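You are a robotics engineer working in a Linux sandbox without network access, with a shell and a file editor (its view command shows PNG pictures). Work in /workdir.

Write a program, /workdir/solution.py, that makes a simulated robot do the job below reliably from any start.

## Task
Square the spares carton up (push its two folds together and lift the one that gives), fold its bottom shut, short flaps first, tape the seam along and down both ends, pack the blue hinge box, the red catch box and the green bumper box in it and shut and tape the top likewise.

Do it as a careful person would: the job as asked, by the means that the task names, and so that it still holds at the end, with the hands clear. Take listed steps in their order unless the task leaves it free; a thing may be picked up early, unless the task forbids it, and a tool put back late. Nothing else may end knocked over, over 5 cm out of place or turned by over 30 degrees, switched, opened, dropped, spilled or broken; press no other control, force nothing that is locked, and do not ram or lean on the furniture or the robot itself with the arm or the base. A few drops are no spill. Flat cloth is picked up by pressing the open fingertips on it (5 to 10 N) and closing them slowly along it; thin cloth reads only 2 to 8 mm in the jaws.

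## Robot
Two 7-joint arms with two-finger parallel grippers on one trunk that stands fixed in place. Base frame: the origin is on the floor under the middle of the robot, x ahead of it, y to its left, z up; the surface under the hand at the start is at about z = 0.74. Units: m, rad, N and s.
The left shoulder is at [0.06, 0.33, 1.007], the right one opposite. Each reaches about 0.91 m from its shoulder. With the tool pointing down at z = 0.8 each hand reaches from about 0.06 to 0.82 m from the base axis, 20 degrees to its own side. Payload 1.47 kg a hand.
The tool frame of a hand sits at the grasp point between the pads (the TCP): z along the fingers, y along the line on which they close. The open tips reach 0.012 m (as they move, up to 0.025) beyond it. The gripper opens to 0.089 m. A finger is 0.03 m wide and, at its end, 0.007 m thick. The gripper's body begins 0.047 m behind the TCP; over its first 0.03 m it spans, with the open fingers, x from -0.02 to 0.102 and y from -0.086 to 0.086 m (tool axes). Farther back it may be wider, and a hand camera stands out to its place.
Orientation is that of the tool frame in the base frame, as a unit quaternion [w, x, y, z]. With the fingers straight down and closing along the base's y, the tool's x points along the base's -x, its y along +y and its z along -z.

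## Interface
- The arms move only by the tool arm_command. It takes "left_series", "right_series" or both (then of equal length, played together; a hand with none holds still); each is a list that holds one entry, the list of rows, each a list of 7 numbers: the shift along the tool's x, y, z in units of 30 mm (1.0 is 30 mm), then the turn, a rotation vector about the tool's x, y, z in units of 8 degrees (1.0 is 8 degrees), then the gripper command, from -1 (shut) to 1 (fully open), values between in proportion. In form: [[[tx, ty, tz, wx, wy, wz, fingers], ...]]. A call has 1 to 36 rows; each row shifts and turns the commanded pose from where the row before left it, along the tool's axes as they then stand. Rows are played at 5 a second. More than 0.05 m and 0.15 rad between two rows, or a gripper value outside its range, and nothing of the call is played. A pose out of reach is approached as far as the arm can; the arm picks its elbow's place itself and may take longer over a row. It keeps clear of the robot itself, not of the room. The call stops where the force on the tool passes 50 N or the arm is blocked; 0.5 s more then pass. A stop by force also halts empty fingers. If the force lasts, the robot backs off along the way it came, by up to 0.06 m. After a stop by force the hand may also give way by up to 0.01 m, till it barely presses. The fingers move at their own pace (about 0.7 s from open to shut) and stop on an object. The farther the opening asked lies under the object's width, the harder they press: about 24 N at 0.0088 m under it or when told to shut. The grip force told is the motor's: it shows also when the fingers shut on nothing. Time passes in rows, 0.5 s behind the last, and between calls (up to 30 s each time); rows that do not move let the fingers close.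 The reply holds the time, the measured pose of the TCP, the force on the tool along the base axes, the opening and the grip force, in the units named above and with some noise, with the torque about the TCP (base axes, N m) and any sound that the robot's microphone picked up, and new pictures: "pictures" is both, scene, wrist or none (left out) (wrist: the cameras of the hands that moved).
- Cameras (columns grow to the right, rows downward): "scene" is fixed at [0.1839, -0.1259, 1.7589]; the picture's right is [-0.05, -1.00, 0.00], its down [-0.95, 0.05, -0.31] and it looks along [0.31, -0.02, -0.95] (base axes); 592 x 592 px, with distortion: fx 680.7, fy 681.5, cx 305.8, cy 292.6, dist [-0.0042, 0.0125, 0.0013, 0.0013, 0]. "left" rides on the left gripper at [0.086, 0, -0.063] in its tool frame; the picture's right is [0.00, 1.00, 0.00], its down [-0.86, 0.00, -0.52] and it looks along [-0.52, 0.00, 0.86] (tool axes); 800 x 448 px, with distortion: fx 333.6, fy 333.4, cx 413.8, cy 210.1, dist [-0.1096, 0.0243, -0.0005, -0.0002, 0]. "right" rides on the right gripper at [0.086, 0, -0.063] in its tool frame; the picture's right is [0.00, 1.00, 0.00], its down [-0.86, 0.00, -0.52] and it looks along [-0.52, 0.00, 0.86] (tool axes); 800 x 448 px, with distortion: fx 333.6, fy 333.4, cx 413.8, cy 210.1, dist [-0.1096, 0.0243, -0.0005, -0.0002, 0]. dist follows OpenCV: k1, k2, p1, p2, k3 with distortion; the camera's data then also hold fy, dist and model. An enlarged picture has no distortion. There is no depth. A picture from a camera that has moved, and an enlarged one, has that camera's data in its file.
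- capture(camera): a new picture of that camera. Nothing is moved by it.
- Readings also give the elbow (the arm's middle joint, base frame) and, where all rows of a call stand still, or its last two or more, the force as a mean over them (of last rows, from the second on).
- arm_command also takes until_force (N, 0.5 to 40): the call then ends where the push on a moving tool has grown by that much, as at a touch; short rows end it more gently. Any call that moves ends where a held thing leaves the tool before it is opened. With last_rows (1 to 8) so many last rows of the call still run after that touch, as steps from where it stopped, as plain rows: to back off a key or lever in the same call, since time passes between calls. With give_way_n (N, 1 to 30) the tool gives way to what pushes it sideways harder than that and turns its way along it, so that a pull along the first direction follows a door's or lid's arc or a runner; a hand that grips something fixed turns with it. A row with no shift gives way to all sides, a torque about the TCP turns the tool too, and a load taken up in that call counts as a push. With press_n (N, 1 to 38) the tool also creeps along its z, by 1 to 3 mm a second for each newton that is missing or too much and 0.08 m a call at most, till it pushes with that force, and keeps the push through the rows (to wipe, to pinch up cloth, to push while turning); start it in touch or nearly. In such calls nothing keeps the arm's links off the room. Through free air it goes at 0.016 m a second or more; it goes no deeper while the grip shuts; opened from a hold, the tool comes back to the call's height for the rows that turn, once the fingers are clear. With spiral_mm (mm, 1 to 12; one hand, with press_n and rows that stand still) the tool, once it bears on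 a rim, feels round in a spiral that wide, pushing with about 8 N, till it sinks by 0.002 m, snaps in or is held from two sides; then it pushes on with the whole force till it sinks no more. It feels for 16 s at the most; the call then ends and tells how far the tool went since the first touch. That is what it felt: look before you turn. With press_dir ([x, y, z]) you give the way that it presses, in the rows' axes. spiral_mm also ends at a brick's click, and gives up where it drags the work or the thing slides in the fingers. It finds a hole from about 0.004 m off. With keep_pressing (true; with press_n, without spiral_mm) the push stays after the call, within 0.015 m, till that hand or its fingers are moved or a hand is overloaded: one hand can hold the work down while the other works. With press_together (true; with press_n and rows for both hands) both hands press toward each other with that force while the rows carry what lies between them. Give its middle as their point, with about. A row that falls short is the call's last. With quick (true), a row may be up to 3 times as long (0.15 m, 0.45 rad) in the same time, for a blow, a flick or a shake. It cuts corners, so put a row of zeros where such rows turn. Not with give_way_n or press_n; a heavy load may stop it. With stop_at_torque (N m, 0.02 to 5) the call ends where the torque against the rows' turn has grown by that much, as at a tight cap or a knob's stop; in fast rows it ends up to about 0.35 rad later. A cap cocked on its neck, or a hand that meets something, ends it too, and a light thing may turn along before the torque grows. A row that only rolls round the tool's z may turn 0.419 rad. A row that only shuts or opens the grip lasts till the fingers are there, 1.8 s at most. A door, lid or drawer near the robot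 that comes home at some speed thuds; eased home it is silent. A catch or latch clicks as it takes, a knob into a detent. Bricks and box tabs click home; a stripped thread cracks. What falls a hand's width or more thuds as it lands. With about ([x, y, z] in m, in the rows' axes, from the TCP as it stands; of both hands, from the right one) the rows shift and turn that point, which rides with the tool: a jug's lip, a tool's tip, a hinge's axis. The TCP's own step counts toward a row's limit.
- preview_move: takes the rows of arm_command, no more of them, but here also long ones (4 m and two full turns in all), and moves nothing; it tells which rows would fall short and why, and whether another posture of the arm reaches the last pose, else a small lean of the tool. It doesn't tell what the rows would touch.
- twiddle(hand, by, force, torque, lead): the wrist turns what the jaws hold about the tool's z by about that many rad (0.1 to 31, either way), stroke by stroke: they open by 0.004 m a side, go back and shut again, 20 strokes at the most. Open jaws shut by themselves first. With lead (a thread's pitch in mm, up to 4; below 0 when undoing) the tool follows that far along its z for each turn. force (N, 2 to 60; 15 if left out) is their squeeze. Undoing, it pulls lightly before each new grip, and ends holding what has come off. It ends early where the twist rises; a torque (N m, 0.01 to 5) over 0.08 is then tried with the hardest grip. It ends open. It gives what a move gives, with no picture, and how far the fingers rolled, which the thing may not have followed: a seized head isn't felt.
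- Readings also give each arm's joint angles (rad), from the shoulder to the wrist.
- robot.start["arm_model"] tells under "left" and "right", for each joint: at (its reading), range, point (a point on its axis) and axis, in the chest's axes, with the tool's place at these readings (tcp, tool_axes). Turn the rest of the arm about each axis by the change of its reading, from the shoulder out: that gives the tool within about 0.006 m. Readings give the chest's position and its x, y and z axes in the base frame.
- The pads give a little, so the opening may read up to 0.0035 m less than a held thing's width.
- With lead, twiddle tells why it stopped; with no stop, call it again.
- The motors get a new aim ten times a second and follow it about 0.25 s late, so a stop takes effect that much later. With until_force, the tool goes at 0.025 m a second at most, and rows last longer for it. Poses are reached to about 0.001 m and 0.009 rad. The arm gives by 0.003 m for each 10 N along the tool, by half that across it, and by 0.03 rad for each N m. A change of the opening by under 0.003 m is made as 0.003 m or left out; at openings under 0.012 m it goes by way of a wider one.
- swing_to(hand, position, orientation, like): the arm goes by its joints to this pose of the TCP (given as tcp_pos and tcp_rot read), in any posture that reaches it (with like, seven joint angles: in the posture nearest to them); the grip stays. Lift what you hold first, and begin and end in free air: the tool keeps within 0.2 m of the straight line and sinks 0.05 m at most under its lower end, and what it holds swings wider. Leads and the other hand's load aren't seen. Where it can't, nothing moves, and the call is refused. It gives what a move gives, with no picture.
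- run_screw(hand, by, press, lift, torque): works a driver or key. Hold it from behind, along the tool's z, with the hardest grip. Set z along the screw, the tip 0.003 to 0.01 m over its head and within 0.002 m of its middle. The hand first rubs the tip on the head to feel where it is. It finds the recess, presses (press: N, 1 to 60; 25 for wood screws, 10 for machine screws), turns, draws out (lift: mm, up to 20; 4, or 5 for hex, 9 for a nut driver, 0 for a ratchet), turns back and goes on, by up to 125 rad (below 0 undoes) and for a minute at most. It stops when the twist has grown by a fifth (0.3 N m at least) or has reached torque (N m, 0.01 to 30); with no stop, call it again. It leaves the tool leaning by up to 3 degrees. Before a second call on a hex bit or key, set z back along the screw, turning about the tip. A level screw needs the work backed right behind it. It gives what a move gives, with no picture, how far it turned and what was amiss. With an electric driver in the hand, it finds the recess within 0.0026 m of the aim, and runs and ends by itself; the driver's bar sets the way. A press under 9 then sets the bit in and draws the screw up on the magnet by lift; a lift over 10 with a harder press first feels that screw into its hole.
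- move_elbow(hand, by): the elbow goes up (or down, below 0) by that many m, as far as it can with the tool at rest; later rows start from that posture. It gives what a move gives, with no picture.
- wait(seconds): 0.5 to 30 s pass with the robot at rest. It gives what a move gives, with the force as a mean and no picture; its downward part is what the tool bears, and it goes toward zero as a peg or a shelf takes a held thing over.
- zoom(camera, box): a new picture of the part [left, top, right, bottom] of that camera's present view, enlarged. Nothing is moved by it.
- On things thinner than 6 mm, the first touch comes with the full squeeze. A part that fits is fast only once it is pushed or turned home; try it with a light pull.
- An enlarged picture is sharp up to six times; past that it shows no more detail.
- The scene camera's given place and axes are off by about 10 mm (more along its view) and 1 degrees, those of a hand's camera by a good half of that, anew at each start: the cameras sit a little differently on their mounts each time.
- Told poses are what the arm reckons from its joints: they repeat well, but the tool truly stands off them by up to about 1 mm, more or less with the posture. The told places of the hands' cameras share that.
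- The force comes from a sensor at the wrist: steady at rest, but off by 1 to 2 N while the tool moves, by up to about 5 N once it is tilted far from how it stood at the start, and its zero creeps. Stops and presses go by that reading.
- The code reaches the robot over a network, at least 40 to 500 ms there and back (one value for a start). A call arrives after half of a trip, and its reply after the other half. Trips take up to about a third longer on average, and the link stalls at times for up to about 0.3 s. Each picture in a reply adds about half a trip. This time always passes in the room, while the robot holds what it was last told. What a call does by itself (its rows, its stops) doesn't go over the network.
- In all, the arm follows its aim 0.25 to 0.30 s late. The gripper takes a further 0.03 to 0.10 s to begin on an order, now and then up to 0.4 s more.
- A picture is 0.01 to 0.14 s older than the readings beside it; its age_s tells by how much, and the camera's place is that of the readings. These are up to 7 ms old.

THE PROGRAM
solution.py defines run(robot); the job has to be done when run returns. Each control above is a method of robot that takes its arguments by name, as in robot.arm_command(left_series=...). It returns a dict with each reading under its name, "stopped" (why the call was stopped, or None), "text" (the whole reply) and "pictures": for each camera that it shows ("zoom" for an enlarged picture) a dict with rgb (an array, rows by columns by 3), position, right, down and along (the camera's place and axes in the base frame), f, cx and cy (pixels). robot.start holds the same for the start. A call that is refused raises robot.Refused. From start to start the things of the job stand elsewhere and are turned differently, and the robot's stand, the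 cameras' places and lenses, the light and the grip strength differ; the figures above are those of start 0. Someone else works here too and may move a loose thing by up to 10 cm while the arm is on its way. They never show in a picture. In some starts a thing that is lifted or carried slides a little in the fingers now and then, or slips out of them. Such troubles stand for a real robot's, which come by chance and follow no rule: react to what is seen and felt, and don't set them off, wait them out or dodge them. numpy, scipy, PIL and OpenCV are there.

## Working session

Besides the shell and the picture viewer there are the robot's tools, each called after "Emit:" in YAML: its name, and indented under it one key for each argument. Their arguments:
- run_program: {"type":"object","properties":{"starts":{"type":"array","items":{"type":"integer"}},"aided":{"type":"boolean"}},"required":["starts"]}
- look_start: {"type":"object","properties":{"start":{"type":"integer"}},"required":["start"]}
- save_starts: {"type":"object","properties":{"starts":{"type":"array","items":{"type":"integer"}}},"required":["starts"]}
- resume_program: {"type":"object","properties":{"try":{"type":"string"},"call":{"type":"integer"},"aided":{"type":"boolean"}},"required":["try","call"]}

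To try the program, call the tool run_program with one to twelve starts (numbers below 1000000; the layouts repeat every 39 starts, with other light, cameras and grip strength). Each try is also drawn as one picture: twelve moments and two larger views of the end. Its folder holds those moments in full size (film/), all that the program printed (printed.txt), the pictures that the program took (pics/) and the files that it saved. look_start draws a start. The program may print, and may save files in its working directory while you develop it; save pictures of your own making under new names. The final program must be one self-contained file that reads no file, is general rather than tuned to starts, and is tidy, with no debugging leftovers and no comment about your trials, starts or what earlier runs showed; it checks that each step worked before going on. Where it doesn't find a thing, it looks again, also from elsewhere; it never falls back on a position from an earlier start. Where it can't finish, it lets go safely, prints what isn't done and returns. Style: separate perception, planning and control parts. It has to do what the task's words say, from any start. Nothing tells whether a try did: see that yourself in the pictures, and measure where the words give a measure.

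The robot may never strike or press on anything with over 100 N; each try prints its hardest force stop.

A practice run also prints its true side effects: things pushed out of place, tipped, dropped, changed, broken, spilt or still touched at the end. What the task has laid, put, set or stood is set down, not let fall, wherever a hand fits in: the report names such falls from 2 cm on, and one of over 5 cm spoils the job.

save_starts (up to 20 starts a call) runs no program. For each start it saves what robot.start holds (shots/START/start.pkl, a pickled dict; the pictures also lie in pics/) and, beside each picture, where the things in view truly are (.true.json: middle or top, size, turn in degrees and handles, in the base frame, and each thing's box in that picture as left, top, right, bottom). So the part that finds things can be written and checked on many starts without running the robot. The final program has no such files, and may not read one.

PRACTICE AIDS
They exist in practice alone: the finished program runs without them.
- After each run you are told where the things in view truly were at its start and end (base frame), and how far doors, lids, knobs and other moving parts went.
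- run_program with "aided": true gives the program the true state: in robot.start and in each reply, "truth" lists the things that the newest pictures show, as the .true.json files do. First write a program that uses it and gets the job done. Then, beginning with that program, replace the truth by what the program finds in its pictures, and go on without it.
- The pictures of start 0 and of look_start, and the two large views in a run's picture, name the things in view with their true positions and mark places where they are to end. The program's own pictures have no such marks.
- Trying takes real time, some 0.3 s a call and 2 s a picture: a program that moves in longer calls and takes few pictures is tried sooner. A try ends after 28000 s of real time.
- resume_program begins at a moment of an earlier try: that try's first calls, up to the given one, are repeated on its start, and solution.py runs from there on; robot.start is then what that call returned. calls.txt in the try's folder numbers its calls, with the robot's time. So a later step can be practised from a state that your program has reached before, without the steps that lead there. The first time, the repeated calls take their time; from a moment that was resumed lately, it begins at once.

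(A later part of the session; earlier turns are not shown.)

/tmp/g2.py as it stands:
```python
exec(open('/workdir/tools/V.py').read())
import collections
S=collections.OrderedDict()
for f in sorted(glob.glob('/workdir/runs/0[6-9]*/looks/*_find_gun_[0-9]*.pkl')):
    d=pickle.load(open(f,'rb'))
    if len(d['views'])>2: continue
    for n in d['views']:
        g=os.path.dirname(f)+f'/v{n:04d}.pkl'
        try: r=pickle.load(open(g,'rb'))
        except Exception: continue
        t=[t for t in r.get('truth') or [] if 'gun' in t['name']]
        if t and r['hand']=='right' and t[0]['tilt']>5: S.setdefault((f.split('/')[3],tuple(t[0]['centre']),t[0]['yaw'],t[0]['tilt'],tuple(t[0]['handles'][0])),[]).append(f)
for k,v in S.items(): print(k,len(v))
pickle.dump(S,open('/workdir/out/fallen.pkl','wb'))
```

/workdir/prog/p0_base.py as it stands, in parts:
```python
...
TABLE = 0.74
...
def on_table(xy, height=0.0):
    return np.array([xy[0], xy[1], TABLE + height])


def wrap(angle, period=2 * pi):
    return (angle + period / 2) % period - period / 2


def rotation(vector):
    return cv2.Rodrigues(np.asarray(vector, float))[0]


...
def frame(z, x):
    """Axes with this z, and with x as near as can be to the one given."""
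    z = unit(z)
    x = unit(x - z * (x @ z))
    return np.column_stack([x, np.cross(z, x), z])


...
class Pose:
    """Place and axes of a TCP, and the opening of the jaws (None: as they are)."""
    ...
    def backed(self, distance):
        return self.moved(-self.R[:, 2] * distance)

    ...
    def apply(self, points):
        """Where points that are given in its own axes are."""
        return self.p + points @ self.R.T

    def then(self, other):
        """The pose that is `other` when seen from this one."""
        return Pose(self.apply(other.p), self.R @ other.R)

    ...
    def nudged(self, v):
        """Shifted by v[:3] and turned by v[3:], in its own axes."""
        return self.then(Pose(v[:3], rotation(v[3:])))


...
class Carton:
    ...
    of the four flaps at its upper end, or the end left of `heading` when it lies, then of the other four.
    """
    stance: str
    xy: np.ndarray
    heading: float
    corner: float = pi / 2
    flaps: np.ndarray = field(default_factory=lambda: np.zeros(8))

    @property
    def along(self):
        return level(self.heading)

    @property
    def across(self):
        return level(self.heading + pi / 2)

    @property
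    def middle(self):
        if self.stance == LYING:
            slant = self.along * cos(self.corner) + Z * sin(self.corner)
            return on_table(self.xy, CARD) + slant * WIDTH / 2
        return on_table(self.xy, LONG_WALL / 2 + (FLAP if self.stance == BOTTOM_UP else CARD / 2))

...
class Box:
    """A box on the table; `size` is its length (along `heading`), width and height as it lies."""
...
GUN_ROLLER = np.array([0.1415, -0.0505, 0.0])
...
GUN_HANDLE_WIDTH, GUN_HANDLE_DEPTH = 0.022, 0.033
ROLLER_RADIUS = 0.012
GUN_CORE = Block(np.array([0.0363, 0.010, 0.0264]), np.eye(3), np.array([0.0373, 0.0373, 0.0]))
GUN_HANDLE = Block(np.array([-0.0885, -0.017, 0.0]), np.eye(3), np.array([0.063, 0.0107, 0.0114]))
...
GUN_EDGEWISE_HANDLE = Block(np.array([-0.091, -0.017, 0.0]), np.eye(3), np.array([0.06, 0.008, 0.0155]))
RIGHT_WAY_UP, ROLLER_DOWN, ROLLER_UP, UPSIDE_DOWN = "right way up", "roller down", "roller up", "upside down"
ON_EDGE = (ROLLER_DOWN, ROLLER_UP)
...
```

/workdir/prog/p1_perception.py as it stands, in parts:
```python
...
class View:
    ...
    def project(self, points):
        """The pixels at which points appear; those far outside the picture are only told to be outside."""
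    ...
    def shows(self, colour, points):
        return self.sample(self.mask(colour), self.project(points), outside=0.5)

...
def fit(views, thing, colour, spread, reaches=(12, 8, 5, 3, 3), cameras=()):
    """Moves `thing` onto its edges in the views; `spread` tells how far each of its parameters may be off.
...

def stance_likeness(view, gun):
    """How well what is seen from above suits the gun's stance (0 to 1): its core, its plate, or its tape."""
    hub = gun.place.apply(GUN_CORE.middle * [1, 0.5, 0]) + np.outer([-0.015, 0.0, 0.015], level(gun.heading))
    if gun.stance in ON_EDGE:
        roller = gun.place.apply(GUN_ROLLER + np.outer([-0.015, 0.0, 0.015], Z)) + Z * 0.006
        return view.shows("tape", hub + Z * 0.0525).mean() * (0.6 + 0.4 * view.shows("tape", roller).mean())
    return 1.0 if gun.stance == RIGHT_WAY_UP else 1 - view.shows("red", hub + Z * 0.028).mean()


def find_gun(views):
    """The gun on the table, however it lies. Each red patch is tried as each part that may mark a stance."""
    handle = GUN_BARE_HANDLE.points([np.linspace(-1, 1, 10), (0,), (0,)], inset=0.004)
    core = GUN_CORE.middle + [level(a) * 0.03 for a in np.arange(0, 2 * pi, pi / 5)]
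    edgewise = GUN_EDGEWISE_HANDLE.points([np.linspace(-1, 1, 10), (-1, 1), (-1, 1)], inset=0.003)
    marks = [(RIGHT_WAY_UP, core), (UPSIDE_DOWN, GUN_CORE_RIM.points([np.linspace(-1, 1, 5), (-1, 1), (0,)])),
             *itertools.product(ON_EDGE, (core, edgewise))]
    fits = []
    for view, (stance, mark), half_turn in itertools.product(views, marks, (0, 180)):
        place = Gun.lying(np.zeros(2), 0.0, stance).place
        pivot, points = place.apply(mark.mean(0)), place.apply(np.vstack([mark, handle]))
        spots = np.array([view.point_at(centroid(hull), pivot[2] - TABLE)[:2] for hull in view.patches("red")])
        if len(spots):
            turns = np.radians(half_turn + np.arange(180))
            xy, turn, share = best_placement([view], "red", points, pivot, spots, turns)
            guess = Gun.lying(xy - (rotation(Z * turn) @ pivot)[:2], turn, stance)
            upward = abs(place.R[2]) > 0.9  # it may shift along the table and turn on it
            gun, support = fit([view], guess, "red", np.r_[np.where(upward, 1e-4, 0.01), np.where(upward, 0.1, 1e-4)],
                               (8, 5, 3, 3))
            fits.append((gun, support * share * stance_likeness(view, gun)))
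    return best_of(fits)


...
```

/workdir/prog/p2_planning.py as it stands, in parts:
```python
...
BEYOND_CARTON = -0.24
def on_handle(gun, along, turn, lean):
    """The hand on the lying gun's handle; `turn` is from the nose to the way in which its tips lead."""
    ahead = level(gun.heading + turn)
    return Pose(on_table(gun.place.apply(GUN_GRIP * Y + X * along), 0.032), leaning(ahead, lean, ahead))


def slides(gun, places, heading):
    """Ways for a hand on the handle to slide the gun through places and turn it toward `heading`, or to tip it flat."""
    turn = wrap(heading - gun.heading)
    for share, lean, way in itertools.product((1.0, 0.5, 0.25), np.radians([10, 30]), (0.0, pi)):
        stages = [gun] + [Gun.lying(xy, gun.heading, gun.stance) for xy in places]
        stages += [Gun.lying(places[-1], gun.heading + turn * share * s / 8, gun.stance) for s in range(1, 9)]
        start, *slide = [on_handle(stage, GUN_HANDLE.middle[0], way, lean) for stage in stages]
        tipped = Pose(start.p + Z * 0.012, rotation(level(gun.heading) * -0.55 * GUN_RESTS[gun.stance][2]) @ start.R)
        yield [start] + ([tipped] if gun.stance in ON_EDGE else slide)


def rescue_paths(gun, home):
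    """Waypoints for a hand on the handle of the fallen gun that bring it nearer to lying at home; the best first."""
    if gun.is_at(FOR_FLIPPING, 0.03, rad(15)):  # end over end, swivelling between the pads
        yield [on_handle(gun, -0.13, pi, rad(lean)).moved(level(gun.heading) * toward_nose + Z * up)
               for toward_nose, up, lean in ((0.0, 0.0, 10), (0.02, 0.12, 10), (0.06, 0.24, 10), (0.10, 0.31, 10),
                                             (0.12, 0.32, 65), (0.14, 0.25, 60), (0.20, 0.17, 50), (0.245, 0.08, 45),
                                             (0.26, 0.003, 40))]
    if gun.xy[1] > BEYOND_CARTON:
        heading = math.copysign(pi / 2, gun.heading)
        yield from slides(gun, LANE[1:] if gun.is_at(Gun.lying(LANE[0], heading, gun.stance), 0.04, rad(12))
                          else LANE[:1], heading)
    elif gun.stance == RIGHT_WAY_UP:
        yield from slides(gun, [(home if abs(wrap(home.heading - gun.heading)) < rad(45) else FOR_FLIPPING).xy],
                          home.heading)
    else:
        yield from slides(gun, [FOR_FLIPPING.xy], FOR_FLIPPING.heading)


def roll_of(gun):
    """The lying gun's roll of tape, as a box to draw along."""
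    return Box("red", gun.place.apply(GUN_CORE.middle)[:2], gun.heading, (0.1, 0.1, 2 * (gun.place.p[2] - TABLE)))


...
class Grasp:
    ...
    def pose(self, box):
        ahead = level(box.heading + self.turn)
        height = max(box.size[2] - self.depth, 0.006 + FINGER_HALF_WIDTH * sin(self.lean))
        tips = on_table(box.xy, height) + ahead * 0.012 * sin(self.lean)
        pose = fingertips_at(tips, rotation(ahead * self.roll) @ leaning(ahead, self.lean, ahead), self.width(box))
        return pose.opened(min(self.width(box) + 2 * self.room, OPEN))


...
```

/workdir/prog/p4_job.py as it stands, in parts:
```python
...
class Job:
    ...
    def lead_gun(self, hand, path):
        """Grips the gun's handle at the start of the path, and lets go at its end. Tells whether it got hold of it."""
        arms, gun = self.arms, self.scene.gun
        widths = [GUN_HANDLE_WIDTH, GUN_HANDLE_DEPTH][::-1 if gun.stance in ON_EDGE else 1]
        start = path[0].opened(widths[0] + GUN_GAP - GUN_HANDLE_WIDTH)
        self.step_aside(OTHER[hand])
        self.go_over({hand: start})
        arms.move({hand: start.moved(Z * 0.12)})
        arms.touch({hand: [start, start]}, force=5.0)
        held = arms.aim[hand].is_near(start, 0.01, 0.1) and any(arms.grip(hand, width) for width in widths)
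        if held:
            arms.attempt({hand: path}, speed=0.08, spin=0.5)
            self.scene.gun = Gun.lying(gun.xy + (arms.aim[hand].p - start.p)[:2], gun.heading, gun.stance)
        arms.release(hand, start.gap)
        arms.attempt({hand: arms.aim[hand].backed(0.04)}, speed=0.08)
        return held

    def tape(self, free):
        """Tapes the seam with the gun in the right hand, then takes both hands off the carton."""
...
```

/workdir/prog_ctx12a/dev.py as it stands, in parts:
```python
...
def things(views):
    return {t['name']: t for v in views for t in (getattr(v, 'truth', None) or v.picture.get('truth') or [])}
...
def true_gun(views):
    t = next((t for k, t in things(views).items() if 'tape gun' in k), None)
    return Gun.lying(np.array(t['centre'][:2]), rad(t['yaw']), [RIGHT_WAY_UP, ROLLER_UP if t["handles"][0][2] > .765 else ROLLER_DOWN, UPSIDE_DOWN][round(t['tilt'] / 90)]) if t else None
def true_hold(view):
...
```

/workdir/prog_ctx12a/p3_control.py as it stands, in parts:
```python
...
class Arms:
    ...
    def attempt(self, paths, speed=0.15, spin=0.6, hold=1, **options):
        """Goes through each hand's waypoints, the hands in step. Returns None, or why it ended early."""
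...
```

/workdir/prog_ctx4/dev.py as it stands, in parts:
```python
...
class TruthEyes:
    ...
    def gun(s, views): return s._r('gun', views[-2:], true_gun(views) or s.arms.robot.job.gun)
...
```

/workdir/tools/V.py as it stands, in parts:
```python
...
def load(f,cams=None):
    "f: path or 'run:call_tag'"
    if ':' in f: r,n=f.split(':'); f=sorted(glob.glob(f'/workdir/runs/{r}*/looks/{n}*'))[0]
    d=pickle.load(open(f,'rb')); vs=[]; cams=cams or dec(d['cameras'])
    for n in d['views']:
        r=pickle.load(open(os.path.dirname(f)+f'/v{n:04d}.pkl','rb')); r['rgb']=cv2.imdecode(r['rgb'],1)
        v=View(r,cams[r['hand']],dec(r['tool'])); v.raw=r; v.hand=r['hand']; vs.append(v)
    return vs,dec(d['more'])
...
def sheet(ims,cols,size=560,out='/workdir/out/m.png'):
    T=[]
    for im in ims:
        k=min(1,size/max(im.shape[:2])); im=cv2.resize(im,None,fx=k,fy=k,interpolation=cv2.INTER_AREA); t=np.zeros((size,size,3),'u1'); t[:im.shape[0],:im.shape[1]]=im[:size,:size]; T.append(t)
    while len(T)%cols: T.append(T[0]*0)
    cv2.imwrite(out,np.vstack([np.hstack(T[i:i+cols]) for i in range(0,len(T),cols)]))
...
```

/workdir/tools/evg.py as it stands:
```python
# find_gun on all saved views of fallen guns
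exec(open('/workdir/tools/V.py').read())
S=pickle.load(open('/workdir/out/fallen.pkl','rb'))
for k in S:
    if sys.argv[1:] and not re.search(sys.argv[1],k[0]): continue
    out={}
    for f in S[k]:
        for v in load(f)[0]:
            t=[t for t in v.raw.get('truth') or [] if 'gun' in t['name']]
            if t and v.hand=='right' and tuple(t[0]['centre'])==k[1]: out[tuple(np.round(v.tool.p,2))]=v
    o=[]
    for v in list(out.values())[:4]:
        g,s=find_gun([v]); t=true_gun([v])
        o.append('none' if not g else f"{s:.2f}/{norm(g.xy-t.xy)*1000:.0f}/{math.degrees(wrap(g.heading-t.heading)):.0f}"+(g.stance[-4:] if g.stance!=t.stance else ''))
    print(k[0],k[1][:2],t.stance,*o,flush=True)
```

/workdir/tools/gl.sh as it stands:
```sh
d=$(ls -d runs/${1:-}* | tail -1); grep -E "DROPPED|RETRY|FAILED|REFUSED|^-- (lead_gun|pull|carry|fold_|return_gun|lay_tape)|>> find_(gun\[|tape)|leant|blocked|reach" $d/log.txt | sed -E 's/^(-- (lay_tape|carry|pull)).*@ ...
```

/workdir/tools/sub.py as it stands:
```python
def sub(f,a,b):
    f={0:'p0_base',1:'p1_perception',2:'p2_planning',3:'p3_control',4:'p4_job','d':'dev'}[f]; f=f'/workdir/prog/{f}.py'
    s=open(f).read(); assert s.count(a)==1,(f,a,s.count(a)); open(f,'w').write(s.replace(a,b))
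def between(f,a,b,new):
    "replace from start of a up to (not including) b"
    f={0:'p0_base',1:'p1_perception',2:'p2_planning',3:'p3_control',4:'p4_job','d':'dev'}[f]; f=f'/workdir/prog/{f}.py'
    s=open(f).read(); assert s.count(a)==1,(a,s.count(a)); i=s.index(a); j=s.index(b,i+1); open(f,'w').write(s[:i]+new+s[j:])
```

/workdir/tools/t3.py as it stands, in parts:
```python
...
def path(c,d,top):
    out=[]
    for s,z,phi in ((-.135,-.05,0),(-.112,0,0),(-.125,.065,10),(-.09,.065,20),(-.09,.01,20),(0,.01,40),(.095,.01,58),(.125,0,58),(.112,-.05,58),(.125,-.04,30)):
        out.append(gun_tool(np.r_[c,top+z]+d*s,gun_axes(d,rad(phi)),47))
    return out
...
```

```bash
cd /workdir; sh tools/gl.sh "" 60
```

```text
DROPPED gun (0.62, -0.52) 40 -88
-- return_gun @203
  >> find_gun[2] gun (0.5734,-0.5438,0.7890) h5.0 roller up s=0.74 ERR (0.4,-1.8) h1.0 
  >> find_gun[1] gun (0.5724,-0.5478,0.7854) h1.7 roller down s=0.48 ERR (-0.6,-5.8) h-2.3 roller up
  >> find_gun[1] gun (0.5726,-0.5431,0.7894) h4.3 roller up s=0.73 ERR (-0.4,-1.1) h0.3 
-- carry @219
  >> find_gun[1] gun (0.5727,-0.5477,0.7854) h1.6 roller down s=0.47 ERR (-0.3,-5.7) h-2.4 roller up
  >> find_gun[1] gun (0.5723,-0.5428,0.7898) h3.8 roller up s=0.67 ERR (-0.7,-0.8) h-0.2 
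-- lead_gun right @240
  >> find_gun[1] gun (0.5731,-0.5655) h-26.1 s=0.93 ERR (-0.9,-0.5) h0.9 
  >> find_gun[1] gun (0.5734,-0.5654) h-26.2 s=0.94 ERR (-0.6,-0.4) h0.8 
-- lead_gun right @256
  >> find_gun[1] gun (0.5801,-0.4770) h24.9 s=0.79 ERR (-0.9,-0.0) h-1.1 
  >> find_gun[1] gun (0.5810,-0.4768) h26.0 s=0.93 ERR (0.0,0.2) h-0.0 
  >> find_gun[1] gun (0.5809,-0.4777) h25.7 s=0.93 ERR (-0.1,-0.7) h-0.3 
DROPPED gun (0.62, -0.5) -35 88
-- return_gun @287
  >> find_gun[2] gun (0.7814,-0.4924,0.7891) h165.4 roller up s=0.23 ERR (-17.6,10.6) h-4.6 
  >> find_gun[2] gun (0.7928,-0.5028,0.7888) h170.0 roller up s=0.73 ERR (-6.2,0.2) h0.0 
  >> find_gun[1] gun (0.7923,-0.5009,0.7863) h169.0 roller up s=0.48 ERR (-6.7,2.1) h-1.0 
  >> find_gun[1] gun (0.7818,-0.5004,0.7890) h169.4 roller up s=0.37 ERR (-17.2,2.6) h-0.6 
  >> find_gun[1] gun (0.7929,-0.5024,0.7886) h169.9 roller up s=0.75 ERR (-6.1,0.6) h-0.1 
-- pull @306
  >> find_gun[1] gun (0.7970,-0.5078,0.7853) h147.7 roller down s=0.56 ERR (4.0,6.2) h-3.3 roller up
  >> find_gun[1] gun (0.7979,-0.5066,0.7853) h147.0 roller down s=0.55 ERR (4.9,7.4) h-4.0 roller up
-- pull @321
  >> find_gun[1] gun (0.6357,-0.5210,0.7869) h153.0 roller up s=0.33 ERR (-7.3,3.0) h-0.0 
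  >> find_gun[1] gun (0.6383,-0.5208,0.7886) h153.2 roller up s=0.73 ERR (-4.7,3.2) h0.2 
  >> find_gun[1] gun (0.6376,-0.5191,0.7873) h152.1 roller up s=0.70 ERR (-5.4,4.9) h-0.9 
-- lead_gun right @342
  >> find_gun[1] gun (0.7213,-0.5565) h174.9 s=0.07 ERR (109.3,7.5) h-20.1 roller up
  >> find_gun[1] gun (0.6190,-0.5780) h153.5 upside down s=0.25 ERR (7.0,-14.0) h-41.5 roller up
  >> find_gun[1] gun (0.6068,-0.6470) h-25.3 s=0.18 ERR (-5.2,-83.0) h139.7 roller up
  >> find_gun[1] gun (0.6178,-0.5860,0.7888) h154.7 roller up s=0.23 ERR (5.8,-22.0) h-40.3 
  >> find_gun[1] gun (0.7284,-0.5305) h-178.9 s=0.09 ERR (116.4,33.5) h-13.9 roller up
  >> find_gun[1] gun (0.6100,-0.5910,0.7886) h144.7 roller up s=0.21 ERR (-2.0,-27.0) h-50.3 
  >> find_gun[1] gun (0.6077,-0.6459) h-28.4 s=0.18 ERR (-4.3,-81.9) h136.6 roller up
  >> find_gun[1] gun (0.6166,-0.5862,0.7892) h155.0 roller up s=0.23 ERR (4.6,-22.2) h-40.0 
!!!! RETRY Failure('the tape gun was nowhere to be seen') return_gun>see_gun>search
-- return_gun @372
  >> find_gun[2] gun (0.6101,-0.5903,0.7886) h145.1 roller up s=0.22 ERR (-1.9,-26.3) h-49.9 
  >> find_gun[2] gun (0.6071,-0.6450) h-28.2 s=0.18 ERR (-4.9,-81.0) h136.8 roller up
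  >> find_gun[2] gun (0.6173,-0.5859,0.7891) h155.0 roller up s=0.23 ERR (5.3,-21.9) h-40.0 
-- return_gun @390
  >> find_gun[2] gun (0.6219,-0.5795) h153.5 upside down s=0.23 ERR (9.9,-15.5) h-41.5 roller up
  >> find_gun[2] gun (0.6082,-0.6443) h-29.3 s=0.18 ERR (-3.8,-80.3) h135.7 roller up
  >> find_gun[2] gun (0.6146,-0.5847,0.7899) h154.9 roller up s=0.24 ERR (2.6,-20.7) h-40.1 
!!!! RETRY Failure('the tape gun was nowhere to be seen') return_gun>search
-- return_gun @403
  >> find_gun[2] gun (0.6197,-0.5756) h152.0 upside down s=0.26 ERR (7.7,-11.6) h-43.0 roller up
  >> find_gun[2] gun (0.6077,-0.6457) h-29.4 s=0.19 ERR (-4.3,-81.7) h135.6 roller up
  >> find_gun[2] gun (0.6183,-0.5863,0.7890) h155.1 roller up s=0.24 ERR (6.3,-22.3) h-39.9 
  >> find_gun[1] gun (0.7835,-0.5091,0.7890) h16.5 roller up s=0.15 ERR (171.5,54.9) h-178.5 
  >> find_gun[1] gun (0.6230,-0.5794) h153.8 upside down s=0.22 ERR (11.0,-15.4) h-41.2 roller up
  >> find_gun[1] gun (0.6079,-0.6443) h-30.5 s=0.18 ERR (-4.1,-80.3) h134.5 roller up
  >> find_gun[1] gun (0.6176,-0.5861,0.7890) h154.9 roller up s=0.23 ERR (5.6,-22.1) h-40.1 
FAILED Failure('the tape gun was nowhere to be seen') in experiment>return_gun>search
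```

```bash
cd /workdir; awk '/-- lead_gun right @342/{f=1} f' runs/095_start206/log.txt | head -10 | cut -c1-200; cat > tools/gv.py <<'E'
# gv.py run n1 n2 ... : crops round the true gun in saved views
exec(open('/workdir/tools/V.py').read())
ims=[]
for n in sys.argv[2:]:
    f=sorted(glob.glob(f'/workdir/runs/{sys.argv[1]}*/looks/*_find_gun_[0-9]*'),key=lambda f:abs(int(os.path.basename(f)[:4])-int(n)))[0]
    vs,m=load(f); v=vs[-1]
    t=[t for k,t in things(vs).items() if 'gun' in k]; print(n,t and {k:t[0][k] for k in('centre','yaw','tilt','handles')})
    c=np.array(t[0]['centre']); p=np.clip(v.project(c).astype(int),0,[800,448])
    im=v.raw['rgb'][...,::-1]; im=(255*(im/255.)**.7).astype('u1')
    im=cv2.copyMakeBorder(im,200,200,200,200,0)[p[1]+20:p[1]+380,p[0]+20:p[0]+380]
    ims.append(cv2.resize(im,(400,400),interpolation=cv2.INTER_CUBIC))
sheet(ims,min(4,len(ims)),400)
E
python3 tools/gv.py 095 340 353 356 360
```

```text
-- lead_gun right @342
[343] 773s x2 |r F(-0.0,0.1,-0.7)
[344] 776s x10 |r F(0.1,-0.4,0.5)
[345] 778s x7 |r F(-0.1,-0.1,0.0)
[346] 784s x25 |r F(-0.3,-0.3,0.3) e(-1,-1,1)
[347] 786s x3 |r F(-0.0,-0.4,0.2) e(-0,-1,1) g33.5/25
[348] 788s x11 |r F(0.5,-0.3,-3.6) g33.5/25
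[349] 791s x3 |r F(-0.2,-0.0,-0.5) r(0.9,-0.8,-0.1)
[350] 792s x4 |r F(-0.3,-0.3,-0.7) e(-1,-1,0)
[351] 795s x7 |r F(-0.3,-0.4,1.0) e(-0,-2,1)
340 {'centre': [0.643, -0.524, 0.789], 'yaw': 153.0, 'tilt': 90, 'handles': [[0.726, -0.566, 0.772]]}
353 {'centre': [0.612, -0.564, 0.827], 'yaw': -165.0, 'tilt': 90, 'handles': [[0.659, -0.551, 0.908]]}
356 {'centre': [0.612, -0.564, 0.827], 'yaw': -165.0, 'tilt': 90, 'handles': [[0.659, -0.551, 0.908]]}
360 {'centre': [0.612, -0.564, 0.827], 'yaw': -165.0, 'tilt': 90, 'handles': [[0.659, -0.551, 0.908]]}
```

View /workdir/out/m.png

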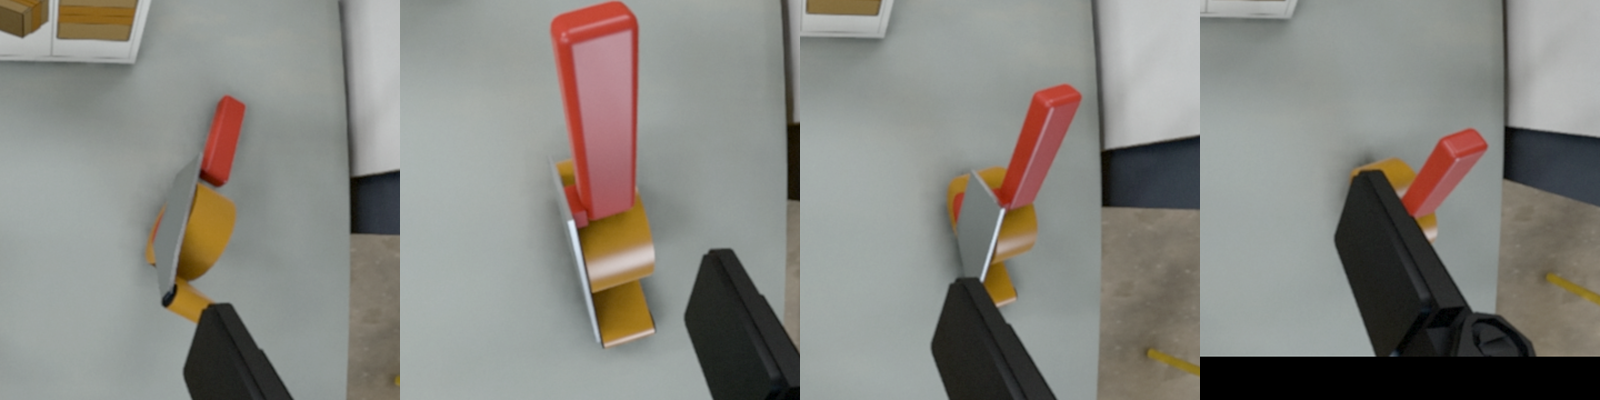

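```bash
cd /workdir; python3 - <<'E'
exec(open('/workdir/tools/sub.py').read())
between(0,'RIGHT_WAY_UP, ROLLER_DOWN, ROLLER_UP, UPSIDE_DOWN =','''    @property
    def xy(self):''','''RIGHT_WAY_UP, UPSIDE_DOWN = "right way up", "upside down"
ON_EDGE = ROLLER_DOWN, ROLLER_UP, HANDLE_UP = "roller down", "roller up", "handle up"
# How it rests on the table: the height of its middle, its pitch and its roll.
GUN_RESTS = {RIGHT_WAY_UP: (0.029, 0.0, 0.0), UPSIDE_DOWN: (0.029, 0.0, pi), ROLLER_DOWN: (0.046, rad(-7), pi / 2),
             ROLLER_UP: (0.049, rad(-21), -pi / 2), HANDLE_UP: (0.087, rad(49), -pi / 2)}


@dataclass(frozen=True)
class Gun:
    """The tape gun at `pose`, nudged and then tilted to its stance. Its blocks are its red core and handle."""
    pose: Pose
    stance: str = RIGHT_WAY_UP
    nudge: np.ndarray = field(default_factory=lambda: np.zeros(6))

    @staticmethod
    def lying(xy, heading, stance=RIGHT_WAY_UP):
        return Gun(Pose(on_table(xy, GUN_RESTS[stance][0]), rotation(Z * heading)), stance)

    @property
    def place(self):
        _, pitch, roll = GUN_RESTS[self.stance]
        return self.pose.nudged(self.nudge).then(Pose(np.zeros(3), rotation(Y * pitch) @ rotation(X * roll)))

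    @property
    def upper_edge(self):
        """Which of Y and -Y is uppermost in its own axes when it stands on edge."""
        return Y * np.sign(GUN_RESTS[self.stance][2])

''')
sub(0,"ROLLER_RADIUS = 0.012\n","ROLLER_RADIUS, TAPE_RADIUS = 0.012, 0.0525\n")
between(1,'def stance_likeness(','def find_gun(views)','''def stance_likeness(view, gun):
    """How well what is seen from above suits the gun's stance (0 to 1): its core, its plate, or its tape."""
    def share(colour, point, way):
        return view.shows(colour, gun.place.apply(point + np.outer([-0.015, 0.0, 0.015], way))).mean()
    hub = GUN_CORE.middle * [1, 0.5, 0]
    if gun.stance in ON_EDGE:
        return share("tape", hub + gun.upper_edge * TAPE_RADIUS, X) * (0.6 + 0.4 * share("tape", GUN_ROLLER, Z))
    return 1.0 if gun.stance == RIGHT_WAY_UP else 1 - share("red", hub - Z * 0.028, X)


''')
between(1,'''            upward = abs(place.R[2]) > 0.9''','''            fits.append((gun, support * share''','''            gun, support = fit([view], guess, "red", np.array([0.01, 0.01, 1e-4, 1e-4, 1e-4, 0.1]), (8, 5, 3, 3))
''')
between(2,'def slides(gun, places, heading):','def rescue_paths(','''def slides(gun, places, heading):
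    """Ways for a hand on the handle to slide the gun through places and turn it toward `heading`."""
    turn = wrap(heading - gun.heading)
    for share, lean, way in itertools.product((1.0, 0.5, 0.25), np.radians([10, 30]), (0.0, pi)):
        stages = [gun] + [Gun.lying(xy, gun.heading, gun.stance) for xy in places]
        stages += [Gun.lying(places[-1], gun.heading + turn * share * s / 8, gun.stance) for s in range(1, 9)]
        yield [on_handle(stage, GUN_HANDLE.middle[0], way, lean) for stage in stages]


def tippings(gun):
    """Ways for a hand on the handle to roll the gun off its edge so far that it sinks flat, the right way up."""
    _, pitch, roll = GUN_RESTS[gun.stance]
    stages = [gun.place] + [Pose(on_table(gun.xy, height), rotation(Z * gun.heading) @ rotation(X * roll * share))
                            for height, share in ((0.064, 0.75), (0.056, 0.4))]
    for offset, camera in itertools.product(np.radians([0, 18, -18, 36, -36]), (X, -X)):
        lean = np.clip(pitch / 2 + offset, rad(-42), rad(42))
        hold = Pose(GUN_HANDLE.middle + gun.upper_edge * 0.014, frame(X * sin(lean) - gun.upper_edge * cos(lean), camera))
        yield [stage.then(hold) for stage in stages]


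''')
sub(2,'''    if gun.xy[1] > BEYOND_CARTON:
        heading =''','''    if gun.stance in ON_EDGE:
        yield from tippings(gun)
    elif gun.xy[1] > BEYOND_CARTON:
        heading =''')
sub(2,'''    return Box("red", gun.place.apply(GUN_CORE.middle)[:2], gun.heading, (0.1, 0.1, 2 * (gun.place.p[2] - TABLE)))''',
'''    hub = gun.place.apply(GUN_CORE.middle * [1, 1, 0])
    return Box("red", hub[:2], gun.heading, (2 * TAPE_RADIUS, 2 * TAPE_RADIUS, 2 * (hub[2] - TABLE)))''')
sub(4,"arms.attempt({hand: arms.aim[hand].backed(0.04)}, speed=0.08)\n        return held","arms.attempt({hand: arms.aim[hand].backed(0.07)}, speed=0.08)\n        return held")
sub('d','''[RIGHT_WAY_UP, ROLLER_UP if t["handles"][0][2] > .765 else''','''[RIGHT_WAY_UP, HANDLE_UP if t["handles"][0][2] > .85 else ROLLER_UP if t["handles"][0][2] > .765 else''')
E
python3 tools/lint.py 1; cp /tmp/g2.py tools/fallen.py; python3 tools/fallen.py > /dev/null;  python3 tools/evg.py '063|087|093|095|094'
```

```text
default never overridden solve rounds
default never overridden persist tries
2273 lines; >120: 1 max 122
122 hold = Pose(GUN_HANDLE.middle + gun.upper_edge * 0.014, frame(X * sin(lean) - gun.upper_edge * cos(lean), camera))
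063_start29 (0.637, -0.476) roller down 0.83/3/1 0.74/1/-0 0.49/4/0
087_start120 (0.765, 0.097) roller up 0.27/22/0e up 0.61/1/-1
093_start200 (0.696, -0.291) upside down 0.90/2/-0 0.80/7/1
093_start200 (0.571, -0.482) upside down 0.20/63/175 0.87/3/1 0.67/3/-0
094_start207 (0.562, -0.492) roller up 0.61/3/0 0.16/797/-151y up 0.91/3/-0 0.33/11/-3down
094_start207 (0.541, -0.641) roller up 0.89/3/-0 0.62/2/-0 0.71/3/-0 0.72/2/-0
094_start207 (0.546, -0.653) roller up 0.84/3/-0 0.59/1/-0 0.70/2/-1
094_start207 (0.546, -0.654) roller up 0.77/4/-0 0.57/3/-0 0.72/3/-0 0.83/4/-0
094_start207 (0.549, -0.684) roller down 0.40/2/1r up 0.25/22/0r up
094_start207 (0.544, -0.711) roller down 0.08/53/-102y up
095_start206 (0.573, -0.542) roller up 0.29/1/0 0.56/7/-2
095_start206 (0.799, -0.503) roller up 0.41/27/-0 0.78/6/-0 0.51/7/-1
095_start206 (0.793, -0.514) roller up 0.67/7/-3down 0.67/1/0
095_start206 (0.643, -0.524) roller up 0.44/8/-0 0.73/6/0 0.73/7/-1
095_start206 (0.612, -0.564) handle up 0.15/7/0 0.32/27/-50r up 0.18/80/134y up 0.26/23/-40r up
```

```bash
cd /workdir && wc -l prog/*.py && python3 tools/lint.py 1
```

```text
   174 prog/dev.py
   336 prog/p0_base.py
   445 prog/p1_perception.py
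   558 prog/p2_planning.py
   219 prog/p3_control.py
   714 prog/p4_job.py
  2446 total
default never overridden solve rounds
default never overridden persist tries
2273 lines; >120: 1 max 122
122 hold = Pose(GUN_HANDLE.middle + gun.upper_edge * 0.014, frame(X * sin(lean) - gun.upper_edge * cos(lean), camera))
```

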